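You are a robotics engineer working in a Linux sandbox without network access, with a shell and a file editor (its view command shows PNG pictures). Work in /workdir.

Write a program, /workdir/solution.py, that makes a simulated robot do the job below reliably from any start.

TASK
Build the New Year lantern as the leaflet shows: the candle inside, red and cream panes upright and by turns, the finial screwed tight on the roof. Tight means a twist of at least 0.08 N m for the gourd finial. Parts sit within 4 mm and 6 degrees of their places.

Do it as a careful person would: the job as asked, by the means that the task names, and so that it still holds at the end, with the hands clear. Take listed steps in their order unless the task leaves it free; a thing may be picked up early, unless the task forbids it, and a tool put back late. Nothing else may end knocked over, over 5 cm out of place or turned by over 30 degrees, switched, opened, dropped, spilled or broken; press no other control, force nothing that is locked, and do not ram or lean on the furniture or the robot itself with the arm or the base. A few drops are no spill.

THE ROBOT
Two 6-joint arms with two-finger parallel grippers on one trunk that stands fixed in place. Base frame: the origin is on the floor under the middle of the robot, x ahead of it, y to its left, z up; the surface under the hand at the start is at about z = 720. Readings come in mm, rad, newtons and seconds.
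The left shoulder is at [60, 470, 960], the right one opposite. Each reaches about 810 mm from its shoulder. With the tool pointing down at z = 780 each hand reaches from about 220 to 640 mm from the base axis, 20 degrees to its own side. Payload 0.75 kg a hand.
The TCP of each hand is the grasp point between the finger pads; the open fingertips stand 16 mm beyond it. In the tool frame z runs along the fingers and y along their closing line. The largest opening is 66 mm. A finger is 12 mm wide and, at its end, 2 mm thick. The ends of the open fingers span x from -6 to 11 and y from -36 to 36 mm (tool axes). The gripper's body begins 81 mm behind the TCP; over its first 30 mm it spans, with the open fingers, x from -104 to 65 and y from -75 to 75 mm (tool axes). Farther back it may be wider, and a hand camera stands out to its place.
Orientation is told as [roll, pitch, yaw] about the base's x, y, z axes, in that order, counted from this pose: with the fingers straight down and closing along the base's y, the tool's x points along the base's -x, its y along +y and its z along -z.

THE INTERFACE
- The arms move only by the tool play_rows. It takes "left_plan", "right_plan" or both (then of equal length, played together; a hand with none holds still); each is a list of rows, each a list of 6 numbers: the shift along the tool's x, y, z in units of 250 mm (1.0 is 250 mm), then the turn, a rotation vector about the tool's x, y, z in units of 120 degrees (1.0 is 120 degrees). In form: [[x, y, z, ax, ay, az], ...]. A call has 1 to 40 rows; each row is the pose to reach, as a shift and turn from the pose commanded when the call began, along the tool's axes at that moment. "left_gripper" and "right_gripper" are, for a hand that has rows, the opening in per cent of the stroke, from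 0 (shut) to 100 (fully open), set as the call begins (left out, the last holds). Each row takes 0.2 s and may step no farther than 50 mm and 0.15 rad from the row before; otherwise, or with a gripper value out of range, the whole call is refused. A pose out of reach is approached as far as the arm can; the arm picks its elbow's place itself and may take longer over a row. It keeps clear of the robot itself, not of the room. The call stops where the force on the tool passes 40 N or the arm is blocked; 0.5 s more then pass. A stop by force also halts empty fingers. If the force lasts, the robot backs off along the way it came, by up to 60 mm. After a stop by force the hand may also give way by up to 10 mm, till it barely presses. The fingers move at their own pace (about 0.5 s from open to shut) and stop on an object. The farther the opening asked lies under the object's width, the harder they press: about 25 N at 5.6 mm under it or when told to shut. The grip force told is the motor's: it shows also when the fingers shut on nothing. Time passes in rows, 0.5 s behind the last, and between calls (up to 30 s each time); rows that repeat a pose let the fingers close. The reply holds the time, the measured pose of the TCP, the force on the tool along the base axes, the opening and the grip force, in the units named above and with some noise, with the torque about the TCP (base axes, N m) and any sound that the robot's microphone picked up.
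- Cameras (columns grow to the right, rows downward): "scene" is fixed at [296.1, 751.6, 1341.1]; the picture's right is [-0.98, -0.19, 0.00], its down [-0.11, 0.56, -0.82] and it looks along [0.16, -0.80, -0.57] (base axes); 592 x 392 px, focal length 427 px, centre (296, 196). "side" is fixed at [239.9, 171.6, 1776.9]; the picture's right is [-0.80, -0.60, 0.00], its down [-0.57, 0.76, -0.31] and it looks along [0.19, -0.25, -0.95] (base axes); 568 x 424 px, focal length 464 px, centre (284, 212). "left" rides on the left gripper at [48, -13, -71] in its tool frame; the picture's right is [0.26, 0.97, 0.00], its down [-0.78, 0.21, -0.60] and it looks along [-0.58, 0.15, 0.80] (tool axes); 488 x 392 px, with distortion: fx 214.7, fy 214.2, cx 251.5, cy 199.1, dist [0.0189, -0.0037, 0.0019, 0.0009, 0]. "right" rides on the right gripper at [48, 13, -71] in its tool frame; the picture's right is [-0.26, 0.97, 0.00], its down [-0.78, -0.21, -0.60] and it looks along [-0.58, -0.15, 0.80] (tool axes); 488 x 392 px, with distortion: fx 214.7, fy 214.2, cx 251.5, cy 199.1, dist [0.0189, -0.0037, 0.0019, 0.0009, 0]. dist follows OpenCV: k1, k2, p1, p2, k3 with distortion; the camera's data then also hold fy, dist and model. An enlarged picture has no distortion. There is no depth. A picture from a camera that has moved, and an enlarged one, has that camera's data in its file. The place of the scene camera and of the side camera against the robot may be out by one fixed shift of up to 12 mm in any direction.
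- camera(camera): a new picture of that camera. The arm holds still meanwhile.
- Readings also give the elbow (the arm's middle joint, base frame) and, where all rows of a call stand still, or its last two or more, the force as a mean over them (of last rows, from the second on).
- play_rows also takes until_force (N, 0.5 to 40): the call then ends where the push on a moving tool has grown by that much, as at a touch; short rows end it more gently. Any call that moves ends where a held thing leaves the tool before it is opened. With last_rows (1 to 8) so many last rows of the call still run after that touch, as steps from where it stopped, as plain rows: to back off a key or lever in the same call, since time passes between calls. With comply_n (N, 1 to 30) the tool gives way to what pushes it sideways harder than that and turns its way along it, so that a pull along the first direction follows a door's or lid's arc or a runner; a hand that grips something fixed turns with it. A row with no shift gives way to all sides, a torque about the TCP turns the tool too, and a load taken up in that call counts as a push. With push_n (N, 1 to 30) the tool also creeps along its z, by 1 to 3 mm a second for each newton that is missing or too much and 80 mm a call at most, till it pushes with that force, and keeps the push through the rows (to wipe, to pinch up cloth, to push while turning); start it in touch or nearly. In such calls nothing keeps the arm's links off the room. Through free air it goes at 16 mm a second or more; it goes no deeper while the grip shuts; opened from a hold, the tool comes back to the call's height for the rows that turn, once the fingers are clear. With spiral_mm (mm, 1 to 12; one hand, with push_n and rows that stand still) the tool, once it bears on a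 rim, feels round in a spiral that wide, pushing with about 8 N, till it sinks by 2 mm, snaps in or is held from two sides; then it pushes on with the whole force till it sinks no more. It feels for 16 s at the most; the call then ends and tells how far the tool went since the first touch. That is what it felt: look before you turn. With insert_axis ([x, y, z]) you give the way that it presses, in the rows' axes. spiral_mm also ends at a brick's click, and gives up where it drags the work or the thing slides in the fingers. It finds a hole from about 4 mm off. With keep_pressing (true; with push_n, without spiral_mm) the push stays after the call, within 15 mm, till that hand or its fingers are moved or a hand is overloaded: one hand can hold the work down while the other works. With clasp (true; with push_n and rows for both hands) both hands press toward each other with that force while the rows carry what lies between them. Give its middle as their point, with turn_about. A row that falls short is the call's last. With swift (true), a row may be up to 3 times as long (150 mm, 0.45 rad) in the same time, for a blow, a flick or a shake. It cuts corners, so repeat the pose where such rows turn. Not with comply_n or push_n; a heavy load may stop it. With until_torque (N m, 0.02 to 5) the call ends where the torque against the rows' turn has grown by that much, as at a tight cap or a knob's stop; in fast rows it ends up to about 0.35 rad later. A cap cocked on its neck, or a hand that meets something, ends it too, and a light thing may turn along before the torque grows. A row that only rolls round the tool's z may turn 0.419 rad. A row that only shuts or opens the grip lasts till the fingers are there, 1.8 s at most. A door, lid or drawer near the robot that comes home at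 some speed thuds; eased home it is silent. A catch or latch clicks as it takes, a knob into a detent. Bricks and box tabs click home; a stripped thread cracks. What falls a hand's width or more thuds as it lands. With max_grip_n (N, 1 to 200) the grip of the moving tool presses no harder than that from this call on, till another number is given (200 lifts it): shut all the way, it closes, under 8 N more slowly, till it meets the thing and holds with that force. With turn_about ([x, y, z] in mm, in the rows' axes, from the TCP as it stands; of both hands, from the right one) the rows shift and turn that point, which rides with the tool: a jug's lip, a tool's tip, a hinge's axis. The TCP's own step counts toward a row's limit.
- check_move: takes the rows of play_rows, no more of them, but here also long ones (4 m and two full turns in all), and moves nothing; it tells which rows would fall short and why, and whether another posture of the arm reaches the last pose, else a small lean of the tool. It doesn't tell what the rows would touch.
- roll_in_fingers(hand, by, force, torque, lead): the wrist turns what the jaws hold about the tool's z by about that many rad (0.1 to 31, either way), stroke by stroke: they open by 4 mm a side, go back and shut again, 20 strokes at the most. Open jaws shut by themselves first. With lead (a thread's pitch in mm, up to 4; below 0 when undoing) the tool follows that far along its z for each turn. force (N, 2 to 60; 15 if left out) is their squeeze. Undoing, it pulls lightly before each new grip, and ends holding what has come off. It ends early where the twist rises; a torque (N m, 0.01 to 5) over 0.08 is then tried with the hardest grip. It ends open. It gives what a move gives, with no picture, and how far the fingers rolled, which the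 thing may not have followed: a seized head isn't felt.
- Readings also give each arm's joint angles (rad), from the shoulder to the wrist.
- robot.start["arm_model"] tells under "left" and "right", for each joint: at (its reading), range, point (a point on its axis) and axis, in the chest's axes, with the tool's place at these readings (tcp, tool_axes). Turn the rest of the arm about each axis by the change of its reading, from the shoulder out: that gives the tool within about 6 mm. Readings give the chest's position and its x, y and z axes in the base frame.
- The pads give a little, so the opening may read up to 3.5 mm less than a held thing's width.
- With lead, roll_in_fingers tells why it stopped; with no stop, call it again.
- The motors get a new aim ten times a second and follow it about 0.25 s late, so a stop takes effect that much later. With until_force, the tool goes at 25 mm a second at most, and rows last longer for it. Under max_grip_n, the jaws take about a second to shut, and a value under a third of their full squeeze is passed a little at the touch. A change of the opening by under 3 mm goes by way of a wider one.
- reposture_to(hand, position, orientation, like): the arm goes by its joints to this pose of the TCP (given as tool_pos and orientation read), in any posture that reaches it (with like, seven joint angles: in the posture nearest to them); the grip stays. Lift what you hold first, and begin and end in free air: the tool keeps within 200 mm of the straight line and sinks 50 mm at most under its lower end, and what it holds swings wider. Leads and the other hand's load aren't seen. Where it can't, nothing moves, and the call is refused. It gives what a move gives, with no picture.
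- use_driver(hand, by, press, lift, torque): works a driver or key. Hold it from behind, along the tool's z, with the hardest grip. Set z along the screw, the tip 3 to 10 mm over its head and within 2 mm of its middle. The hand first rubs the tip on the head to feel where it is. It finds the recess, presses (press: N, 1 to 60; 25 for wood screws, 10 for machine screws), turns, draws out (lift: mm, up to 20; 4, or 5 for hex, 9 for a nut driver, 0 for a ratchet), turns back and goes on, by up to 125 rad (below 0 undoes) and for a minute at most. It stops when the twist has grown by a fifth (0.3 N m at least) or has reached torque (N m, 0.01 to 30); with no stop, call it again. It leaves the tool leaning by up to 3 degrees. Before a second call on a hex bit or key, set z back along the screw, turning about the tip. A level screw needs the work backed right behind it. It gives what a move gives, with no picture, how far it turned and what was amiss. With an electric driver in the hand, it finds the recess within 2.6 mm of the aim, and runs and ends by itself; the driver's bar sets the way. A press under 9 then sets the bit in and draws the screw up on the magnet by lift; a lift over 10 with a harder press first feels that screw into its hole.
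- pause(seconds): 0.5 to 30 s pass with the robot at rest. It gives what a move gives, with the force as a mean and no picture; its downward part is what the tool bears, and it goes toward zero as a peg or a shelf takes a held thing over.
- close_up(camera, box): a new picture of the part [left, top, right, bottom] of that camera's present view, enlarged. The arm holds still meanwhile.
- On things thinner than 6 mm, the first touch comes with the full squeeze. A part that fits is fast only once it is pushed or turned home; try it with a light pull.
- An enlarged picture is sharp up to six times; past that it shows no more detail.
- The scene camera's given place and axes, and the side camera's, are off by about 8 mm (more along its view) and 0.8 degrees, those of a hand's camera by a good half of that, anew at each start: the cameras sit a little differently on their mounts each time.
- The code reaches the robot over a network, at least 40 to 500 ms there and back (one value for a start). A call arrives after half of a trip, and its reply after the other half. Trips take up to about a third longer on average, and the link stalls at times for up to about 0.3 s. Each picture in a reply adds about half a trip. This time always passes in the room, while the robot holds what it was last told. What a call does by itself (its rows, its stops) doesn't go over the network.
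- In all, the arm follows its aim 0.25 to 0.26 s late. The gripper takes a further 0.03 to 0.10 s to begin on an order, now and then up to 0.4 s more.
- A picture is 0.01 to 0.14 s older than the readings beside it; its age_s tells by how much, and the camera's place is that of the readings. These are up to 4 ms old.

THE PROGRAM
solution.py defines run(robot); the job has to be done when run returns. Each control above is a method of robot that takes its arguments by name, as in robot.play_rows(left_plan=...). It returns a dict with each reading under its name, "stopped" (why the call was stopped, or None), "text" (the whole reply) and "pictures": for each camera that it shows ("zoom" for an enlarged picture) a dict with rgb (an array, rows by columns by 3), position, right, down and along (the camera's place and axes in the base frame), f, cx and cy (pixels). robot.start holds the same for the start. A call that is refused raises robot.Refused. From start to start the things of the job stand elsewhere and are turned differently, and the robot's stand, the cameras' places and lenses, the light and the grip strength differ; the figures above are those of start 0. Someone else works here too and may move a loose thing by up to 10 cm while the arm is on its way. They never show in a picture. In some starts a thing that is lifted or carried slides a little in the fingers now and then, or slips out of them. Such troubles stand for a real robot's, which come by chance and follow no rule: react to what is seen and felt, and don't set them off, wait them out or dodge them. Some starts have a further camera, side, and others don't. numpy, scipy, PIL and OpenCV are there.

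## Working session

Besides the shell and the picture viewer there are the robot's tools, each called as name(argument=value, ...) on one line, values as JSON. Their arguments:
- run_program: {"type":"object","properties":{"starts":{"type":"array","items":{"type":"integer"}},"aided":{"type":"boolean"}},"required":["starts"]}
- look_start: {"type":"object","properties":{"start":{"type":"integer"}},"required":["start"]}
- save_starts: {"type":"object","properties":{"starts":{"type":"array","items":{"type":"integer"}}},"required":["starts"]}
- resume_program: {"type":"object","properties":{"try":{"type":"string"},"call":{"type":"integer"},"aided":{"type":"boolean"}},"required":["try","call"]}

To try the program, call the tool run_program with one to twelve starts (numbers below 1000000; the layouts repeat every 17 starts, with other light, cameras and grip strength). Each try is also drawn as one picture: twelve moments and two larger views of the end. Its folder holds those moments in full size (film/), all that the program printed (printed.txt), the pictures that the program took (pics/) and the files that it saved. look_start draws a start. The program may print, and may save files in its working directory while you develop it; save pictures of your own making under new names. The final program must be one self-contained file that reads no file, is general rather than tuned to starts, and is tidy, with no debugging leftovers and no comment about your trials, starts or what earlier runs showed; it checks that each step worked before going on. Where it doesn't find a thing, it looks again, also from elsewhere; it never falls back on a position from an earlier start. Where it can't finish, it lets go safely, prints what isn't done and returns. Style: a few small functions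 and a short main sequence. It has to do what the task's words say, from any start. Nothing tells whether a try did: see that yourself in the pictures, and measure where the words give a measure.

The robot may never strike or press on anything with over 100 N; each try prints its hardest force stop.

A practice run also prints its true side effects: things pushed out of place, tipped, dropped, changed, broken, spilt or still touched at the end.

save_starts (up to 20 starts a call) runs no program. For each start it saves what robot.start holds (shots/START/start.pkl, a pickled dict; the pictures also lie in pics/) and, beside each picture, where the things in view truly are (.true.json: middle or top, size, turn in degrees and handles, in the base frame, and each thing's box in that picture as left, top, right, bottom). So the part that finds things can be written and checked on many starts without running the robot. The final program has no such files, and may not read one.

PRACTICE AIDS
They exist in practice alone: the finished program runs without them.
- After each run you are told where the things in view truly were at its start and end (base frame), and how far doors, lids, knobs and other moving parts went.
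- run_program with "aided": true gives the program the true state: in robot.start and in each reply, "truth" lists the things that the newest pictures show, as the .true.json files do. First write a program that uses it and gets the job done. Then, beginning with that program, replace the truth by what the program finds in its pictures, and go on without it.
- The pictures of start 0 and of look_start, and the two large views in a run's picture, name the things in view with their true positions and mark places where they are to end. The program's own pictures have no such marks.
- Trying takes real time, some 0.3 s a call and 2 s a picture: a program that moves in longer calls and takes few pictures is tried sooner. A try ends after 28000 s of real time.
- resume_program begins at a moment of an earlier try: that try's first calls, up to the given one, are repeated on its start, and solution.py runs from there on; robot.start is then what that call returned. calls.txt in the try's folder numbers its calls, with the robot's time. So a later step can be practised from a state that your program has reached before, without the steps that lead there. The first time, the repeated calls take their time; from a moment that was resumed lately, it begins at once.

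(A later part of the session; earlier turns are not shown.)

```bash
cd /workdir && cat src/f_look.py src/g_moves.py
```

```text
# ---------------------------------------------------------------- the things of the job

def grasp(point, tilt, yaw=0.0):
    """The tool's pose in a thing's axes, with the pads at this point; angles in degrees."""
    return pose(point) @ turned(yaw * DEG) @ turned(np.pi - tilt * DEG, Y) @ pose(-PAD)


# turns: how many turns about its axis look alike; skin: points that show its tint; floor: how high over
# the table it waits; askew: by how many degrees it may lean there; rack: what hides its foot there;
# widths: what the shut fingers may measure on it.
Kind = namedtuple('Kind', 'name shape turns tint skin floor askew rack widths opening grasps')
ROUND = 24
RACK = solid_shape(block([-10, 10], [-28, 28], [-5, 15.5]))
TRUNK = solid_shape(block([40, 180], [-420, 420], [TABLE, 838]))
BASE = Kind('base', base_shape(), 6, 'red', circle(38, 19, 12), 0, 0.2, None, [13.8], 28,
            [grasp((x, y, 30), tilt) for y in (-SLOT, SLOT) for x, tilt in ((5, 25), (5, 35), (0, 43), (-7, 48))])
CANDLE = Kind('candle', candle_shape(), ROUND, 'pale', lathe([(10, 25), (10, 45)], 4), 5, 0.4, None, [38], 58,
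              [grasp((0, 0, 40), tilt) for tilt in (20, 30)])
POST = Kind('post', post_shape(), ROUND, 'red', block([0], [0], range(40, 130, 15)), 6, 0.6, RACK, [11], 25,
            [grasp((0, 0, 113), tilt) for tilt in (25, 30)])
RED = Kind('red pane', pane_shape(True), 2, 'red', block([0], [-17, 17], [75, 90, 105]), 5, 2.5, RACK, [5], 22,
           [grasp((0, 0, 106), tilt, 90) for tilt in (0, 12, -12, 25, -25)])
CREAM = RED._replace(name='cream pane', shape=pane_shape(False), tint='pale')
CROWN = Kind('crown', crown_shape(), 6, 'red', circle(63, 9, 12), 13, 4, None, [11.8], 28,
             [grasp((4, y, 10), tilt) for y in (-SLOT, SLOT) for tilt in (22, 30)])
ROOF = Kind('roof', roof_shape(), 6, 'red', circle(40, 28, 12), 5, 1, None, [23.4], 40,
            [grasp((0, 0, 63), tilt, yaw) for tilt in (5, 15, 22) for yaw in (0, 20, 40)])
FINIAL = Kind('finial', finial_shape(), ROUND, 'gold', lathe([(5, 6), (5, 16)], 4), 3, 0.5, None, [24.6, 16.2], 42,
              [grasp((0, 0, 11), tilt) for tilt in (30, 38, 44, 49)])
# depth: how deep a kind's seat is; slack: from how far off it finds it; rise: from how high it comes down.
Way = namedtuple('Way', 'depth slack rise')
WAY_IN = {'candle': Way(7, 1.6, 22), 'post': Way(17, 1.8, 32), 'red pane': Way(18, 1.6, 156), 'cream pane': Way(18, 1.6, 156),
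          'crown': Way(17, 2.5, 32), 'roof': Way(9, 2.0, 24), 'finial': Way(4, 1.2, 19)}
BY_THE_KNOB = [grasp((0, 0, 31), tilt) for tilt in range(46, 59, 3)]   # the finial where it stands far out
FROM_ABOVE = [grasp((-PAD[0], 0, 10), 0)]   # the finial on the axis about which the wrist rolls


class Thing(Frame):
    def __init__(self, known, kind):
        super().__init__(known, None, pose(), doubt(0, 0))
        self.kind, self.shape, self.found, self.rack = kind, kind.shape, False, None
        self.origin, self.seat, self.tries, self.done = None, None, 0, False

    def expect(self, T, shift, turn):
        """Sets it standing about there."""
        askew = self.kind.askew
        self.put(None, T, doubt([shift, shift, 1.0 if self.kind is BASE else 3.0], [askew, askew, turn]))

    def sits(self):
        """Whether it sits straight, its foot and middle near their places; a further try may be less exact."""
        points, turn = [0 * Z, self.shape.ball[0][2] * Z], between(self.seat, self.T)[3:]
        off = np.linalg.norm(apply(self.T, points) - apply(self.seat, points), axis=1).max()
        return off < min(2.4 + 0.4 * self.tries, 4.0) and length(turn * [1, 1, self.kind.turns < ROUND]) < 5 * DEG

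    def alike(self):
        return [turned(k * 2 * np.pi / self.kind.turns) for k in range(self.kind.turns)]


def model_noise(shape, T):
    """How far a fit may be off for the model's own errors: most along the line of sight."""
    middle, size = shape.ball
    sight = inv(T)[:3, 3] - middle
    A = adjoint(pose(middle)) * doubt(0.12, 8 / size)
    depth = np.r_[sight * 0.22 / size, 0, 0, 0]
    return A @ A.T + np.outer(depth, depth)


class Scene:
    """The arms and the things, and what the hand cameras tell of them."""
    GOOD = 0.45

    def __init__(self, robot):
        self.robot, self.known = robot, Filter()
        self.left, self.right = self.arms = [Arm(robot, self.known, side) for side in ('left', 'right')]
        kinds = [BASE, CANDLE] + 6 * [POST] + 3 * [RED] + 3 * [CREAM] + [CROWN, ROOF, FINIAL]
        self.things = [Thing(self.known, kind) for kind in kinds]

    def all(self, *kinds):
        return [thing for thing in self.things if thing.kind.name in [kind.name for kind in kinds]]

    def other(self, arm):
        return self.right if arm is self.left else self.left

    def blockers(self, arm, thing=None):
        """What may hide a thing from this arm's camera, in the camera's axes."""
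        eye, other = inv(arm.camera.pose), self.other(arm)
        bodies = [(arm.shape(case=False), arm.pose, 0.8), (other.shape(), other.pose, 2.0), (TRUNK, pose(), 2.0)]
        bodies += [(t.shape, t.pose, 0.3) for t in self.things if t.found and t is not thing]
        bodies += [(thing.rack, thing.pose, 0.0)] if thing and thing.rack else []
        return [(shape, eye @ T, grow) for shape, T, grow in bodies]

    def zoom(self, arm, *things):
        """An enlarged picture of where the things are expected; None if that is out of view."""
        corners, full = [], np.array([488, 392])
        for thing in things:
            T, _, spread = self.known.relate(arm.camera, thing)
            points = apply(T, thing.shape.cloud)
            uv = [251, 199] + 216 * points[:, :2] / np.maximum(points[:, 2:], 1)
            uv = uv[((uv > 0) & (uv < full)).all(1)]
            stray = np.sqrt(np.trace(spread[:3, :3]) + np.trace(spread[3:, 3:]) * thing.shape.ball[1] ** 2)
            margin = 6 + 216 * stray / np.linalg.norm(points, axis=1).mean()
            corners += [uv.min(0) - margin, uv.max(0) + margin] if len(uv) > 10 else []
        if not corners:
            return None
        low, high = np.clip([np.min(corners, 0), np.max(corners, 0)], 0, full)
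        size = full * max(((high - low) / full).max(), 0.2)
        corner = np.clip((low + high - size) / 2, 0, full - size)
        return arm.picture(np.r_[corner, corner + size])

    def measure(self, arm, view, thing, least=GOOD):
        """Fits the thing in a picture and, if that fits well, learns from it. Gives the score."""
        T, _, spread = self.known.relate(arm.camera, thing)
        noise = model_noise(thing.shape, T)
        found, score, info = track(view, thing.shape, T, spread + noise, self.blockers(arm, thing))
        if score >= least:
            self.known.correct(arm.camera, thing, found, info, noise)
        return score

    def look(self, arm, thing, *beside, wide=False):
        """Lists which are seen, of a thing and those beside it; wide makes room for them in the picture."""
        view = self.zoom(arm, thing, *beside[:wide * len(beside)])
        return [t for t in (*beside, thing) if view and self.measure(arm, view, t) >= self.GOOD]

    def look_at_fingers(self, arm):
        """Finds how the camera sits on the hand."""
        view, noise = arm.picture(), np.diag(doubt(0.2, 0.3) ** 2)
        T, _, spread = self.known.relate(arm.camera, arm.hand)
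        found, score, info = track(view, arm.shape(case=False), T, spread + noise, ())
        if score >= self.GOOD:
            self.known.correct(arm.camera, arm.hand, found, info, noise)
        return score >= self.GOOD

    def guesses(self, arm, view, kind):
        """Poses on the table where the picture has a kind's tint and outline, the likeliest first."""
        eye, blockers, best = inv(arm.camera.pose), self.blockers(arm), []
        grid = np.mgrid[190:850:2.5, -560:560:2.5, :1].reshape(3, -1).T + (TABLE + kind.floor) * Z
        grid = grid[view.shows(apply(eye, grid + kind.shape.ball[0])) & (apply(eye, grid)[:, 2] < 600)]
        grid = grid[view.tint(kind.tint, apply(eye, grid[:, None] + kind.skin)).mean(1) > 0.5]
        yaws = {ROUND: [0], 6: range(0, 60, 5), 2: [0]}[kind.turns]
        patch = (grid[:, :2] // 35) @ [1000, 1]
        for spots in (grid[patch == p] for p in np.unique(patch)):
            scored = []
            for T in (pose(spots.mean(0)) @ turned(yaw * DEG) for yaw in yaws):
                hiding = blockers + ([(kind.rack, eye @ T, 0.0)] if kind.rack else [])
                line = Outline(view, kind.shape, eye @ T, hiding, 1 + len(kind.shape.rows) // 300)
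                if line.amount > kind.shape.ball[1] * 1.3:
                    steps = np.c_[apply(inv(T), spots), 0 * spots]
                    scores = sweep(view, line, eye @ T, steps, 2 if kind.shape.ball[1] > 85 else 1)
                    scored.append((scores.max(), T @ nudge(steps[scores.argmax()])))
            best += sorted(scored, key=lambda guess: -guess[0])[:1]
        return sorted(best, key=lambda guess: -guess[0])

    def confirm(self, arm, thing, T):
        """Looks closely whether the thing stands about there, and takes it in if so."""
        thing.rack = thing.kind.rack
        thing.put(arm.camera, inv(arm.camera.pose) @ T, doubt([4, 4, 2], [thing.kind.askew + 0.4] * 2 + [3]))
        view = self.zoom(arm, thing)
        if view is None:
            return False
        start, _, spread = self.known.relate(arm.camera, thing)
        start, score, _ = track(view, thing.shape, start, spread, self.blockers(arm, thing))
        if score < self.GOOD or view.tint(thing.kind.tint, apply(start, thing.kind.skin)).mean() < 0.5:
            return False
        thing.expect(T, 40, 20 * (thing.kind.turns < ROUND))
        T, _, spread = self.known.relate(arm.camera, thing)
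        noise = model_noise(thing.shape, start)
        found, score, info = fit(view, thing.shape, start, T, spread + noise, self.blockers(arm, thing))
        twin = any(t.found and apart(t.pose, arm.camera.pose @ found) < 20 for t in self.things if t.parent is None)
        thing.found = score >= self.GOOD + 0.05 and not twin
        if thing.found:
            self.known.correct(arm.camera, thing, found, info, noise)
        return thing.found

    def taken(self, arm, kind, T):
        """Whether things already found stand there, or in front of it."""
        skin, eye = apply(T, kind.skin), arm.camera.pose[:3, 3]
        hidden = np.zeros(len(skin), bool)
        for t in (t for t in self.things if t.found):
            hidden |= t.shape.hides(apply(inv(t.pose), skin), apply(inv(t.pose), eye), 2.0)
        return hidden.mean() > 0.45

    def search(self, arm, kinds):
        """Looks for the missing things of these kinds from where the hand is, near ones first."""
        view, eye, misses = arm.picture(), arm.camera.pose[:3, 3], 0
        guesses = [(score - length(T[:3, 3] - eye) / 400, kind, T) for kind in kinds if self.missing(kind)
                   for score, T in self.guesses(arm, view, kind) if score > 0.35]
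        for _, kind, T in sorted(guesses, key=lambda guess: -guess[0]):
            if misses < 4 and self.missing(kind) and not self.taken(arm, kind, T):
                misses += not self.confirm(arm, self.missing(kind)[0], T)

    def missing(self, *kinds):
        return [thing for thing in self.all(*kinds) if not thing.found]


# ---------------------------------------------------------------- getting about

LIMB = solid_shape(lathe([(40, -20), (40, FORE)], 8))


class Cell(Scene):
    """Moves the arms so that they keep clear of the things and of each other."""

    def bodies(self, arm, T, opening=None):
        q = arm.joints(T)
        forearm = arm.links.stand.T @ pose(forward(q)[2][2], spin(q[0] * Z) @ spin((q[1] + q[2]) * Y))
        return [(arm.shape(opening), T), (LIMB, forearm)]

    def clearance(self, arm, T, opening=None, ignore=None, loaded=False):
        other = self.other(arm)
        own = self.bodies(arm, T, opening) + ([(arm.held.shape, T @ arm.held.T)] if loaded and arm.held else [])
        rest = [(t.shape, t.pose, 0) for t in self.things if t.found and t is not arm.held and t is not ignore]
        rest += [(shape, P, 15) for shape, P in self.bodies(other, other.pose)] + [(TRUNK, pose(), 8)]
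        gap = min(shape.gap(obstacle, inv(S) @ P) - margin for shape, S in own for obstacle, P, margin in rest)
        if loaded:
            gap = min([gap] + [apply(S, shape.cloud)[:, 2].min() - TABLE - 20 for shape, S in own])
        return gap

    def choose(self, arm, poses, rise=0.0, opening=None, ignore=None, room=15.0, extra=0.0):
        """The cost and index of the easiest of these tool poses that keeps clear, also when raised."""
        costs = [max(arm.strain(T), arm.strain(raised(T, rise))) for T in poses]
        costs, best = np.array(costs) + extra, (np.inf, None)
        for i in np.argsort(costs):
            if costs[i] >= best[0]:
                break
            gap = self.clearance(arm, poses[i], opening, ignore)
            cost = costs[i] + 1.5 * max(1 - gap / room, 0)
            if gap > room / 8 and cost < best[0]:
                best = cost, i
        return best

    def home(self, arm):
        return arm.radial(np.array([300, 380 * arm.sign, 1030.0]), 25 * DEG)

    def routes(self, arm, A, B):
        top, home = max(A[2, 3], B[2, 3]), self.home(arm)
        yield arm.arc(A, B)
        for via in [], [home]:
            for rise in 0, 35, 70, 110, 160:
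                vias = [raised(A, top + rise - A[2, 3])] + via + [raised(B, top + rise - B[2, 3])]
                for k in 0, -1:
                    while arm.strain(vias[k]) > 2.0 and vias[k][2, 3] > (A, B)[k][2, 3] + 10:
                        vias[k] = raised(vias[k], -10)
                legs = [arm.arc(a, b) for a, b in zip(vias, vias[1:])]
                yield arm.line(A, vias[0]) + sum(legs, []) + arm.line(vias[-1], B)

    def route(self, arm, B, opening):
        """The first route to B that has room, or the roomiest."""
        A, best = arm.pose, (-np.inf, None)
        wide = max(arm.width, opening or 0)
        wanted = min(14, *(self.clearance(arm, T, wide, loaded=True) - 3 for T in (A, B)))
        for path in self.routes(arm, A, B):
            gap, last = np.inf, A
            for T in (arm.tool(q) for q in path):
                gone = between(last, T)
                if gap > best[0] and length(gone[:3]) + 150 * length(gone[3:]) > 15:
                    gap, last = min(gap, self.clearance(arm, T, wide, loaded=True)), T
            best = max(best, (gap, path), key=lambda route: route[0])
            if gap >= wanted:
                break
        if best[0] < min(wanted, 2):
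            raise Trouble('no free way for the %s arm' % arm.side)
        return best[1]

    def travel(self, arm, B, opening=None):
        """Goes to B through free air; after a stop it rises a little and sets out anew."""
        for _ in range(3):
            stopped = arm.follow(self.route(arm, B, opening), opening)
            if arm.held:
                self.loosen(arm, 2)
            if not stopped:
                return
            arm.glide(raised(arm.pose, 25))
        raise Trouble('the %s arm was stopped on its way' % arm.side)

    def withdraw(self):
        for arm in self.arms:
            if not within(self.home(arm), arm.pose, doubt(20, 6)):
                self.travel(arm, self.home(arm))

    def loosen(self, arm, amount):
        """Allows for a held thing having slid in the fingers."""
        arm.held.blur(amount * doubt([1.0, 0.12, 1.0], [0.25, 1.5, 0.4]), pose(PAD))

    def vantage(self, arm, point, distance, tilt=30, turn=0):
        """The tool's pose that shows a point just beyond the fingertips; angles in degrees."""
        T = arm.radial(point, tilt * DEG, turn * DEG)
        return T @ pose(-apply(arm.camera.T, distance * unit(np.array([0, -0.45, 1]))))

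    def view(self, arm, point, distance, tilt=30, turn=0, room=30.0):
        """Goes to look at a point, as nearly as it can from this distance and direction; tells whether it could."""
        ways = [(d, t, a) for d in (0, 30, 60, 100) for t in (0, -12, 12, 24) for a in (0, -20, 20, -40, 40)]
        poses = [self.vantage(arm, point, distance + d, tilt + t, turn + a) for d, t, a in ways]
        _, i = self.choose(arm, poses, 0, 66, room=room, extra=np.abs(ways) @ [0.006, 0.015, 0.01])
        if i is not None:
            self.travel(arm, poses[i], 66)
        return i is not None
```

```bash
cd /workdir && cat src/h_job.py src/i_run.py
```

```text
# ---------------------------------------------------------------- taking and setting down

LOOKOUTS = {'base': [(450, 0, 740), (330, 0, 740)],
            'candle': [(590, 300, 730), (540, 200, 730), (620, 400, 730)],
            'post': [(450, 290, 790), (450, 210, 790), (450, 390, 790)],
            'red pane': [(470, -315, 780), (470, -240, 780), (470, -400, 780)],
            'roof': [(600, -340, 750), (620, -220, 750)],
            'finial': [(660, 220, 730), (660, 100, 730), (680, 340, 730)]}
LOOKOUTS.update({'crown': LOOKOUTS['candle'], 'cream pane': LOOKOUTS['red pane']})
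Plan = namedtuple('Plan', 'cost arm grasp goal')


def clear_of(thing, G):
    """How far to rise from grasp G till the fingertips are well over the thing."""
    return thing.shape.cloud[:, 2].max() + 25 - apply(G, PAD)[2]


class Hands(Cell):
    """Takes things and sets them in, steering by what the cameras see."""

    def find(self, arm, kinds, points=()):
        """Looks round, from one direction after another, till no thing of these kinds is missing."""
        for tilt, turn in (25, 0), (25, 30), (25, -30), (8, 0):
            for point in [*points, *LOOKOUTS[kinds[0].name]]:
                if self.missing(*kinds) and self.view(arm, np.array(point, float), 340, tilt, turn):
                    self.search(arm, kinds)
        if self.missing(*kinds):
            raise Trouble('the %s was not found' % self.missing(*kinds)[0].kind.name)

    def find_again(self, arm, thing):
        """Looks for a thing that is not where it was expected."""
        thing.found = False
        self.find(arm, [thing.kind], [(*thing.pose[:2, 3], TABLE + 30)])

    def spot(self, arm, thing):
        """Whether a look finds a thing where it was last seen, or a little off; if not, it is sought."""
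        for amount, askew in (1, thing.kind.askew / 2), (5, 3 * bool(thing.rack)):
            thing.blur(doubt([amount, amount, 0.2], [askew, askew, amount * (thing.kind.turns < ROUND)]))
            if self.look(arm, thing):
                return True
        self.find_again(arm, thing)
        return False

    def attempt(self, action, arm, thing, *details):
        """Tells whether an action with a thing worked; finds the thing again if it slips out."""
        try:
            return action(arm, thing, *details)
        except Slipped:
            arm.held = None
            thing.hang(None)
            self.find_again(arm, thing)
            return False

    def persist(self, action, arm, thing, *details):
        if not any(self.attempt(action, arm, thing, *details) for _ in range(7)):
            raise Trouble('the %s could not be put in its place' % thing.kind.name)

    def settle(self, arm, target, near, tries=4, free=True):
        """Brings the hand, or what it holds, near a pose, going by the readings."""
        moving = arm.held or arm.hand
        for attempt in range(tries):
            if within(target, moving.pose, near * (1 + attempt / 8)) or arm.glide(target @ inv(moving.pose) @ arm.pose, free=free):
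                break

    def steer(self, arm, host, target, watch, near):
        """Settles and looks by turns, till a look confirms the pose in the host's axes."""
        for attempt in range(5):
            self.settle(arm, host.pose @ target, near * (1 + attempt / 8 if attempt else 3))
            if not watch():
                return False
            if within(host.pose @ target, (arm.held or arm.hand).pose, near * (1.2 + attempt / 6)):
                return True
        return False

    def plan_grasp(self, arm, thing, grasps, goals, rise):
        """The easiest grasp, in the thing's axes, that also lets it be set down at one of the goals."""
        best, opening = Plan(np.inf, arm, None, None), thing.kind.opening
        for G in grasps:
            ways = [S @ G for S in thing.alike()]
            camera_low = max(TABLE + 60 - (thing.pose @ G @ arm.camera.T)[2, 3], 0) / 15
            cost, i = self.choose(arm, [thing.pose @ way for way in ways], 50, opening, thing, extra=camera_low)
            if cost < best.cost:
                ends = [goal @ way for goal in goals for way in ways]
                more, j = self.choose(arm, ends, rise, opening, thing)
                if cost + more < best.cost:
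                    best = Plan(cost + more, arm, ways[i], ends[j] @ inv(ways[i]))
        return best

    def take(self, arm, thing, plan, lift=45.0):
        """Tells whether the thing hangs in the fingers; if not, they are open and clear of it."""
        if plan.cost == np.inf:
            raise Trouble('the %s is out of reach' % thing.kind.name)
        self.travel(arm, thing.pose @ raised(plan.grasp, clear_of(thing, plan.grasp)), thing.kind.opening)
        if not self.spot(arm, thing):
            return False
        if self.steer(arm, thing, plan.grasp, lambda: self.look(arm, thing), doubt([1.5, 1.0, 1.5], 1.5)):
            arm.grip(0)
            if any(abs(arm.width + 1 - width) < 3 for width in thing.kind.widths) and self.lift(arm, thing, plan.grasp, lift):
                return True
        self.let_go(arm, thing)
        return False

    def lift(self, arm, thing, G, height):
        """Lifts the thing between the shut fingers and sees how it lies in them."""
        if thing.parent is None:
            thing.origin = thing.pose
        thing.put(arm.hand, inv(G), doubt(0.15, 0.2))
        arm.held, thing.rack = thing, None
        self.loosen(arm, 1.5)
        arm.glide(raised(arm.pose, height))
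        if self.see_held(arm):
            return True
        arm.glide(raised(arm.pose, -height), free=False)
        return False

    def see_held(self, arm):
        """Whether a look finds the held thing, also if it has slid far."""
        if self.look(arm, arm.held):
            return True
        self.loosen(arm, 6)
        return bool(self.look(arm, arm.held))

    def let_go(self, arm, thing):
        if arm.held:
            arm.held = None
            thing.hang(None)
        arm.grip(thing.kind.opening)
        arm.glide(raised(arm.pose, clear_of(thing, inv(thing.pose) @ arm.pose)))

    def set_down(self, arm, place):
        thing = arm.held
        arm.glide(raised(place, -1.5) @ inv(thing.T), 4, free=False)
        self.let_go(arm, thing)
        thing.expect(place, 3, 2 * (thing.kind.turns < ROUND))

    def put_back(self, arm):
        """Returns the held thing to where it was taken."""
        thing = arm.held
        self.travel(arm, raised(thing.origin, 45) @ inv(thing.T))
        self.see_held(arm)
        self.settle(arm, raised(thing.origin, 25), doubt([0.8, 0.8, 3], 1.0))
        self.set_down(arm, thing.origin)
        thing.rack = thing.kind.rack

    def plan_shift(self, arm, thing, grasps, spot, extra):
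        """The easiest way to stand a thing at another spot on the table."""
        goals = [pose((*spot[:2], TABLE)) @ turned(yaw * DEG) for yaw in range(0, 360 // thing.kind.turns, 15)]
        plan = self.plan_grasp(arm, thing, grasps, goals, 40)
        return plan._replace(cost=plan.cost + extra)

    def stand(self, arm, thing):
        """Sets the held thing down where it hangs, and sees that it stands there."""
        self.see_held(arm)
        self.set_down(arm, pose((*thing.pose[:2, 3], TABLE)) @ turned(heading(thing.pose[:, 0])))
        self.view(arm, thing.pose[:3, 3], 280)
        self.spot(arm, thing)

    def slide(self, arm, thing, plan):
        """Moves a thing in a straight line, just over the table."""
        if self.take(arm, thing, plan, 3):
            arm.glide(raised(plan.goal, 3) @ inv(thing.T), 16)
            self.stand(arm, thing)

    def carry(self, arm, thing, plan):
        if self.take(arm, thing, plan, 90):
            self.travel(arm, raised(plan.goal, 40) @ inv(thing.T))
            self.stand(arm, thing)

    def watch(self, arm, host, in_doubt=False):
        """Finds the held thing and its host with both cameras; in doubt, the other hand's goes first."""
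        for again in in_doubt, True, True:
            eyes = [self.other(arm), arm] if again else [arm, self.other(arm)]
            seen = [t for eye in eyes for t in self.look(eye, arm.held, host, wide=eye is not arm)]
            if arm.held not in seen:
                self.loosen(arm, 5)
            elif host not in seen:
                self.base.blur(doubt([6, 6, 0], [0, 0, 3]))
            else:
                return True
        raise Trouble('the %s is not where it should be' % (host if arm.held in seen else arm.held).kind.name)

    def bring(self, arm, host, seat):
        """Carries the held thing to just over its seat; gives the seat, turned as suits the arm."""
        thing, (depth, _, rise) = arm.held, WAY_IN[arm.held.kind.name]
        seats = [seat @ S for S in thing.alike()]
        _, i = self.choose(arm, [host.pose @ S @ inv(thing.T) for S in seats], rise, thing.kind.opening)
        if i is None:
            raise Trouble('the place for the %s is out of reach' % thing.kind.name)
        self.travel(arm, host.pose @ raised(seats[i], rise) @ inv(thing.T))
        self.watch(arm, host)
        if rise > depth + 15:
            self.settle(arm, host.pose @ raised(seats[i], rise - 3), doubt([2.0, 2.0, 5], 1.5))
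            arm.glide(host.pose @ raised(seats[i], depth + 10) @ inv(thing.T))
        return seats[i]

    def set_in(self, arm, host, seat):
        """Lowers the held thing into its seat, till it stands on the floor of it."""
        depth, slack, _ = WAY_IN[arm.held.kind.name]
        for _ in range(4):
            self.steer(arm, host, raised(seat, depth + 4), lambda: self.watch(arm, host), doubt([slack / 2] * 2 + [2.5], 1.0))
            if self.lower(arm, host, seat, depth):
                return self.settle(arm, host.pose @ raised(seat, -1), doubt([1.2, 1.2, 2], 1.5), 2, free=False)
            arm.glide(host.pose @ raised(seat, depth + 12) @ inv(arm.held.T))
            self.loosen(arm, 2)
            host.blur(doubt([0.5, 0.5, 0], [0, 0, 0.3]))
            self.watch(arm, host, in_doubt=True)
        raise Trouble('the %s does not go in' % arm.held.kind.name)

    def lower(self, arm, host, seat, depth):
        """Goes down in stages for as long as the held thing follows; tells whether it got home."""
        for height in [depth - 7] * (depth > 10) + [-1]:
            arm.glide(host.pose @ raised(seat, height) @ inv(arm.held.T), 4, free=False)
            if between(host.pose @ seat, arm.held.pose)[2] > max(height, 0) + 3.5:
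                return False
        return True

    def leave(self, arm, thing, host, seat):
        """Lets go of a thing in its seat; tells whether it is seen to sit well there."""
        arm.held, thing.seat, thing.tries = None, seat, thing.tries + 1
        thing.put(host, seat, doubt([0.7, 0.7, 1.0], [1.5, 1.5, 0.7]))
        self.let_go(arm, thing)
        self.base.blur(doubt([0.3, 0.3, 0], [0, 0, 0.2]))
        seen = self.look(arm, thing, host) + self.look(self.other(arm), thing, host, wide=True)
        return thing in seen and thing.sits()


# ---------------------------------------------------------------- the steps

SITE = pose((290, -72, TABLE))   # where both arms reach all round the lantern
STROKE = 2.7                     # how far the wrist may roll either way
HOME = 69.8                      # the finial's height in the roof's axes when it is screwed down
TIGHT = 0.12                     # N m, beyond the wrist's own friction


class Job(Hands):
    def __init__(self, robot):
        super().__init__(robot)
        self.base, self.candle, self.crown, self.roof, self.finial = self.all(BASE, CANDLE, CROWN, ROOF, FINIAL)

    def get_ready(self):
        """Calibrates each hand on its fingers and on the base, and finds the parts."""
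        for arm in self.arms:
            arm.anchor()
            self.look_at_fingers(arm)
        for arm in self.right, self.left:
            self.travel(arm, self.home(arm))
        trays = {self.right: [[RED, CREAM], [ROOF]], self.left: [[POST], [CANDLE, CROWN]]}
        for arm in self.right, self.left:
            self.travel(arm, arm.radial(np.array([300, 160 * arm.sign, 1000.0]), 22 * DEG))
            self.look(arm, self.base) if self.base.found else self.search(arm, [BASE])
            self.find(arm, [BASE])
            for distance, tilt, turn in (330, 45, -25), (300, 20, 30):
                self.view(arm, self.base.pose[:3, 3], distance, tilt, turn)
                self.look(arm, self.base)
            for kinds in trays[arm]:
                self.find(arm, kinds)
            self.withdraw()

    def strain_on_way(self, plan):
        if plan.cost == np.inf:
            return np.inf
        return max(strain(q) for q in plan.arm.line(self.base.pose @ plan.grasp, plan.goal @ plan.grasp))

    def draw_base_near(self):
        """Slides the base to the site; from far out, in stages and with the nearer arm."""
        for _ in range(8):
            if apart(self.base.pose, SITE) < 15:
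                return
            self.withdraw()
            start, way = self.base.pose[:3, 3], (SITE - self.base.pose)[:3, 3]
            plans = [self.plan_shift(arm, self.base, BASE.grasps, start + share * way, 6 * (1 - share) + (arm is self.left))
                     for arm in self.arms for share in (1, 0.6, 0.35, 0.2)]
            plan = min(plans, key=lambda plan: plan.cost + 0.2 * self.strain_on_way(plan))
            self.attempt(self.slide, plan.arm, self.base, plan)
        raise Trouble('the base could not be drawn near')

    def observe(self, arm, height):
        if not self.view(arm, self.base.pose[:3, 3] + height * Z, 360, 48):
            raise Trouble('there is no place to watch from')

    def fit_in(self, arm, thing, host, seat):
        rise = WAY_IN[thing.kind.name].rise
        if not thing.done and self.take(arm, thing, self.plan_grasp(arm, thing, thing.kind.grasps, [host.pose @ seat], rise)):
            place = self.bring(arm, host, seat)
            self.set_in(arm, host, place)
            thing.done = self.leave(arm, thing, host, place)
        return thing.done

    def fill(self, arm, kind, seats):
        """Fits the parts of a kind into the base: the seats far from the arm first, and the parts near the base."""
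        for seat in sorted(seats, key=lambda seat: -apart(self.base.pose @ seat, arm.shoulder)):
            there = [t for t in self.all(kind) if apart(t.pose, self.base.pose @ seat) < 15]
            waiting = sorted((t for t in self.all(kind) if not t.done), key=lambda t: 2 * t.pose[0, 3] + abs(t.pose[1, 3]))
            self.persist(self.fit_in, arm, (there + waiting)[0], self.base, seat)

    def put_candle(self):
        self.observe(self.right, 40)
        self.persist(self.fit_in, self.left, self.candle, self.base, pose(20.2 * Z))

    def put_posts(self):
        self.fill(self.left, POST, [turned(k * SIXTH) @ pose((SOCKET, 0, 21)) for k in range(6)])

    def put_panes(self):
        self.observe(self.left, 70)
        slots = [turned((k + 0.5) * SIXTH) @ pose((SLOT, 0, 20)) for k in range(6)]
        self.fill(self.right, RED, slots[::2])
        self.fill(self.right, CREAM, slots[1::2])

    def put_crown(self):
        self.observe(self.right, 130)
        self.persist(self.fit_in, self.left, self.crown, self.base, pose(148 * Z))

    def put_roof(self):
        self.observe(self.left, 150)
        self.persist(self.fit_in, self.right, self.roof, self.crown, pose(9 * Z))

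    def from_above(self, spot):
        """How hard it is for the right hand to take the finial from straight above at a spot."""
        return self.choose(self.right, [pose(spot) @ S @ FROM_ABOVE[0] for S in self.finial.alike()], 50, FINIAL.opening, self.finial)[0]

    def fetch_finial(self):
        """Brings the finial to where the right hand can take it from straight above."""
        self.travel(self.right, self.home(self.right))
        self.find(self.left, [FINIAL])
        spots = [self.base.pose[:3, 3] + spin(a * DEG * Z) @ (r * X) for r in (168, 183) for a in (-14, -7, 0, 7)]
        for _ in range(7):
            self.withdraw()
            if self.from_above(self.finial.pose[:3, 3]) < 4:
                return
            plans = [self.plan_shift(self.left, self.finial, grasps, spot, extra + self.from_above(spot))
                     for grasps, extra in ((FINIAL.grasps, 0), (BY_THE_KNOB, 2)) for spot in spots]
            self.attempt(self.carry, self.left, self.finial, min(plans, key=lambda plan: plan.cost))
        raise Trouble('the finial could not be fetched')

    def start_finial(self, arm, finial):
        """Sets the finial on the stud and gives it its first turn."""
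        seat = pose(77 * Z)
        if not self.take(arm, finial, self.plan_grasp(arm, finial, FROM_ABOVE, [self.roof.pose @ seat], 20)):
            return False
        seat = self.bring(arm, self.roof, seat)
        self.steer(arm, self.roof, raised(seat, 7), lambda: self.watch(arm, self.roof), doubt([0.6, 0.6, 2], 0.7))
        arm.glide(self.roof.pose @ raised(seat, -3) @ inv(finial.T), 3, free=False)
        arm.held = None
        finial.put(self.roof, raised(seat, -1), doubt([0.5, 0.5, 1.5], 1.0))
        arm.roll(STROKE - arm.links.read[5], until_torque=0.1)
        return self.finial_height(arm) < seat[2, 3]

    def finial_height(self, arm):
        """Opens the fingers and sees how high the finial sits on the roof."""
        arm.grip(36)
        for amount in 1, 3, 8:
            self.finial.blur(doubt([0.2, 0.2, 1], [0.3, 0.3, 0]))
            self.roof.blur(doubt([0.3, 0.3, 0.1], [0.1, 0.1, 1.5]))
            self.base.blur(amount * doubt([0.7, 0.7, 0], [0, 0, 1.5]))
            seen = self.look(self.other(arm), self.finial, self.roof, self.crown, wide=True) + self.look(arm, self.finial, self.roof)
            if self.finial in seen and self.roof in seen:
                return self.finial.T[2, 3]
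        arm.glide(raised(arm.pose, 50))
        raise Slipped('the finial is not on the roof')

    def wind_back(self, arm):
        """Turns the open hand back for a new stroke and centres it on the finial."""
        arm.roll(-STROKE - arm.links.read[5])
        turn = turned(heading((inv(self.roof.pose) @ arm.pose)[:3, 1]) - np.pi / 2)
        self.settle(arm, self.roof.pose @ raised(turn @ FROM_ABOVE[0], self.finial.T[2, 3]), doubt([0.8, 0.8, 2], 0.7))

    def screw_down(self, arm, finial):
        """Turns the finial stroke by stroke till it is home, and on till the twist shows that it is tight."""
        for _ in range(16):
            low = finial.T[2, 3] < HOME + 1.4
            self.wind_back(arm)
            idle = arm.twist(5 if low else 1)
            arm.grip(0)
            arm.roll(STROKE - arm.links.read[5], 0.15 if low else 0.4, until_torque=0.06)
            tight = low and any(arm.twist(3) - idle > TIGHT for _ in range(16) if arm.links.read[5] < STROKE - 0.1)
            if self.finial_height(arm) < HOME + 0.7 and tight:
                return True
        return False

    def put_finial(self):
        self.observe(self.left, 200)
        self.persist(self.start_finial, self.right, self.finial)
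        tight = self.attempt(self.screw_down, self.right, self.finial)
        self.let_go(self.right, self.finial)
        if not tight:
            raise Trouble('the finial does not get tight')
        if not (self.roof.sits() and self.crown.sits()):
            raise Trouble('the roof has shifted')

    def carry_out(self, step):
        """Tells whether a step worked; if not, it says why and empties the hands."""
        try:
            step()
            return True
        except (Trouble, self.robot.Refused) as trouble:
            print('%s: %s' % (step.__name__, trouble))
        for arm in (arm for arm in self.arms if arm.held):
            thing = arm.held
            try:
                self.put_back(arm)
            except (Trouble, self.robot.Refused):
                arm.held = None
                thing.hang(None)
                arm.glide(raised(arm.pose, TABLE - thing.pose[2, 3]), until_force=15)
                self.let_go(arm, thing)
        return False


def run(robot):
    job = Job(robot)
    steps = [job.get_ready, job.draw_base_near, job.put_candle, job.put_posts, job.put_panes,
             job.put_crown, job.put_roof, job.fetch_finial, job.put_finial]
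    while steps and (job.carry_out(steps[0]) or job.carry_out(steps[0])):
        steps.pop(0)
    job.carry_out(job.withdraw)
    print('Not done: ' + ', '.join(step.__name__ for step in steps) if steps else 'The lantern is built.')
```

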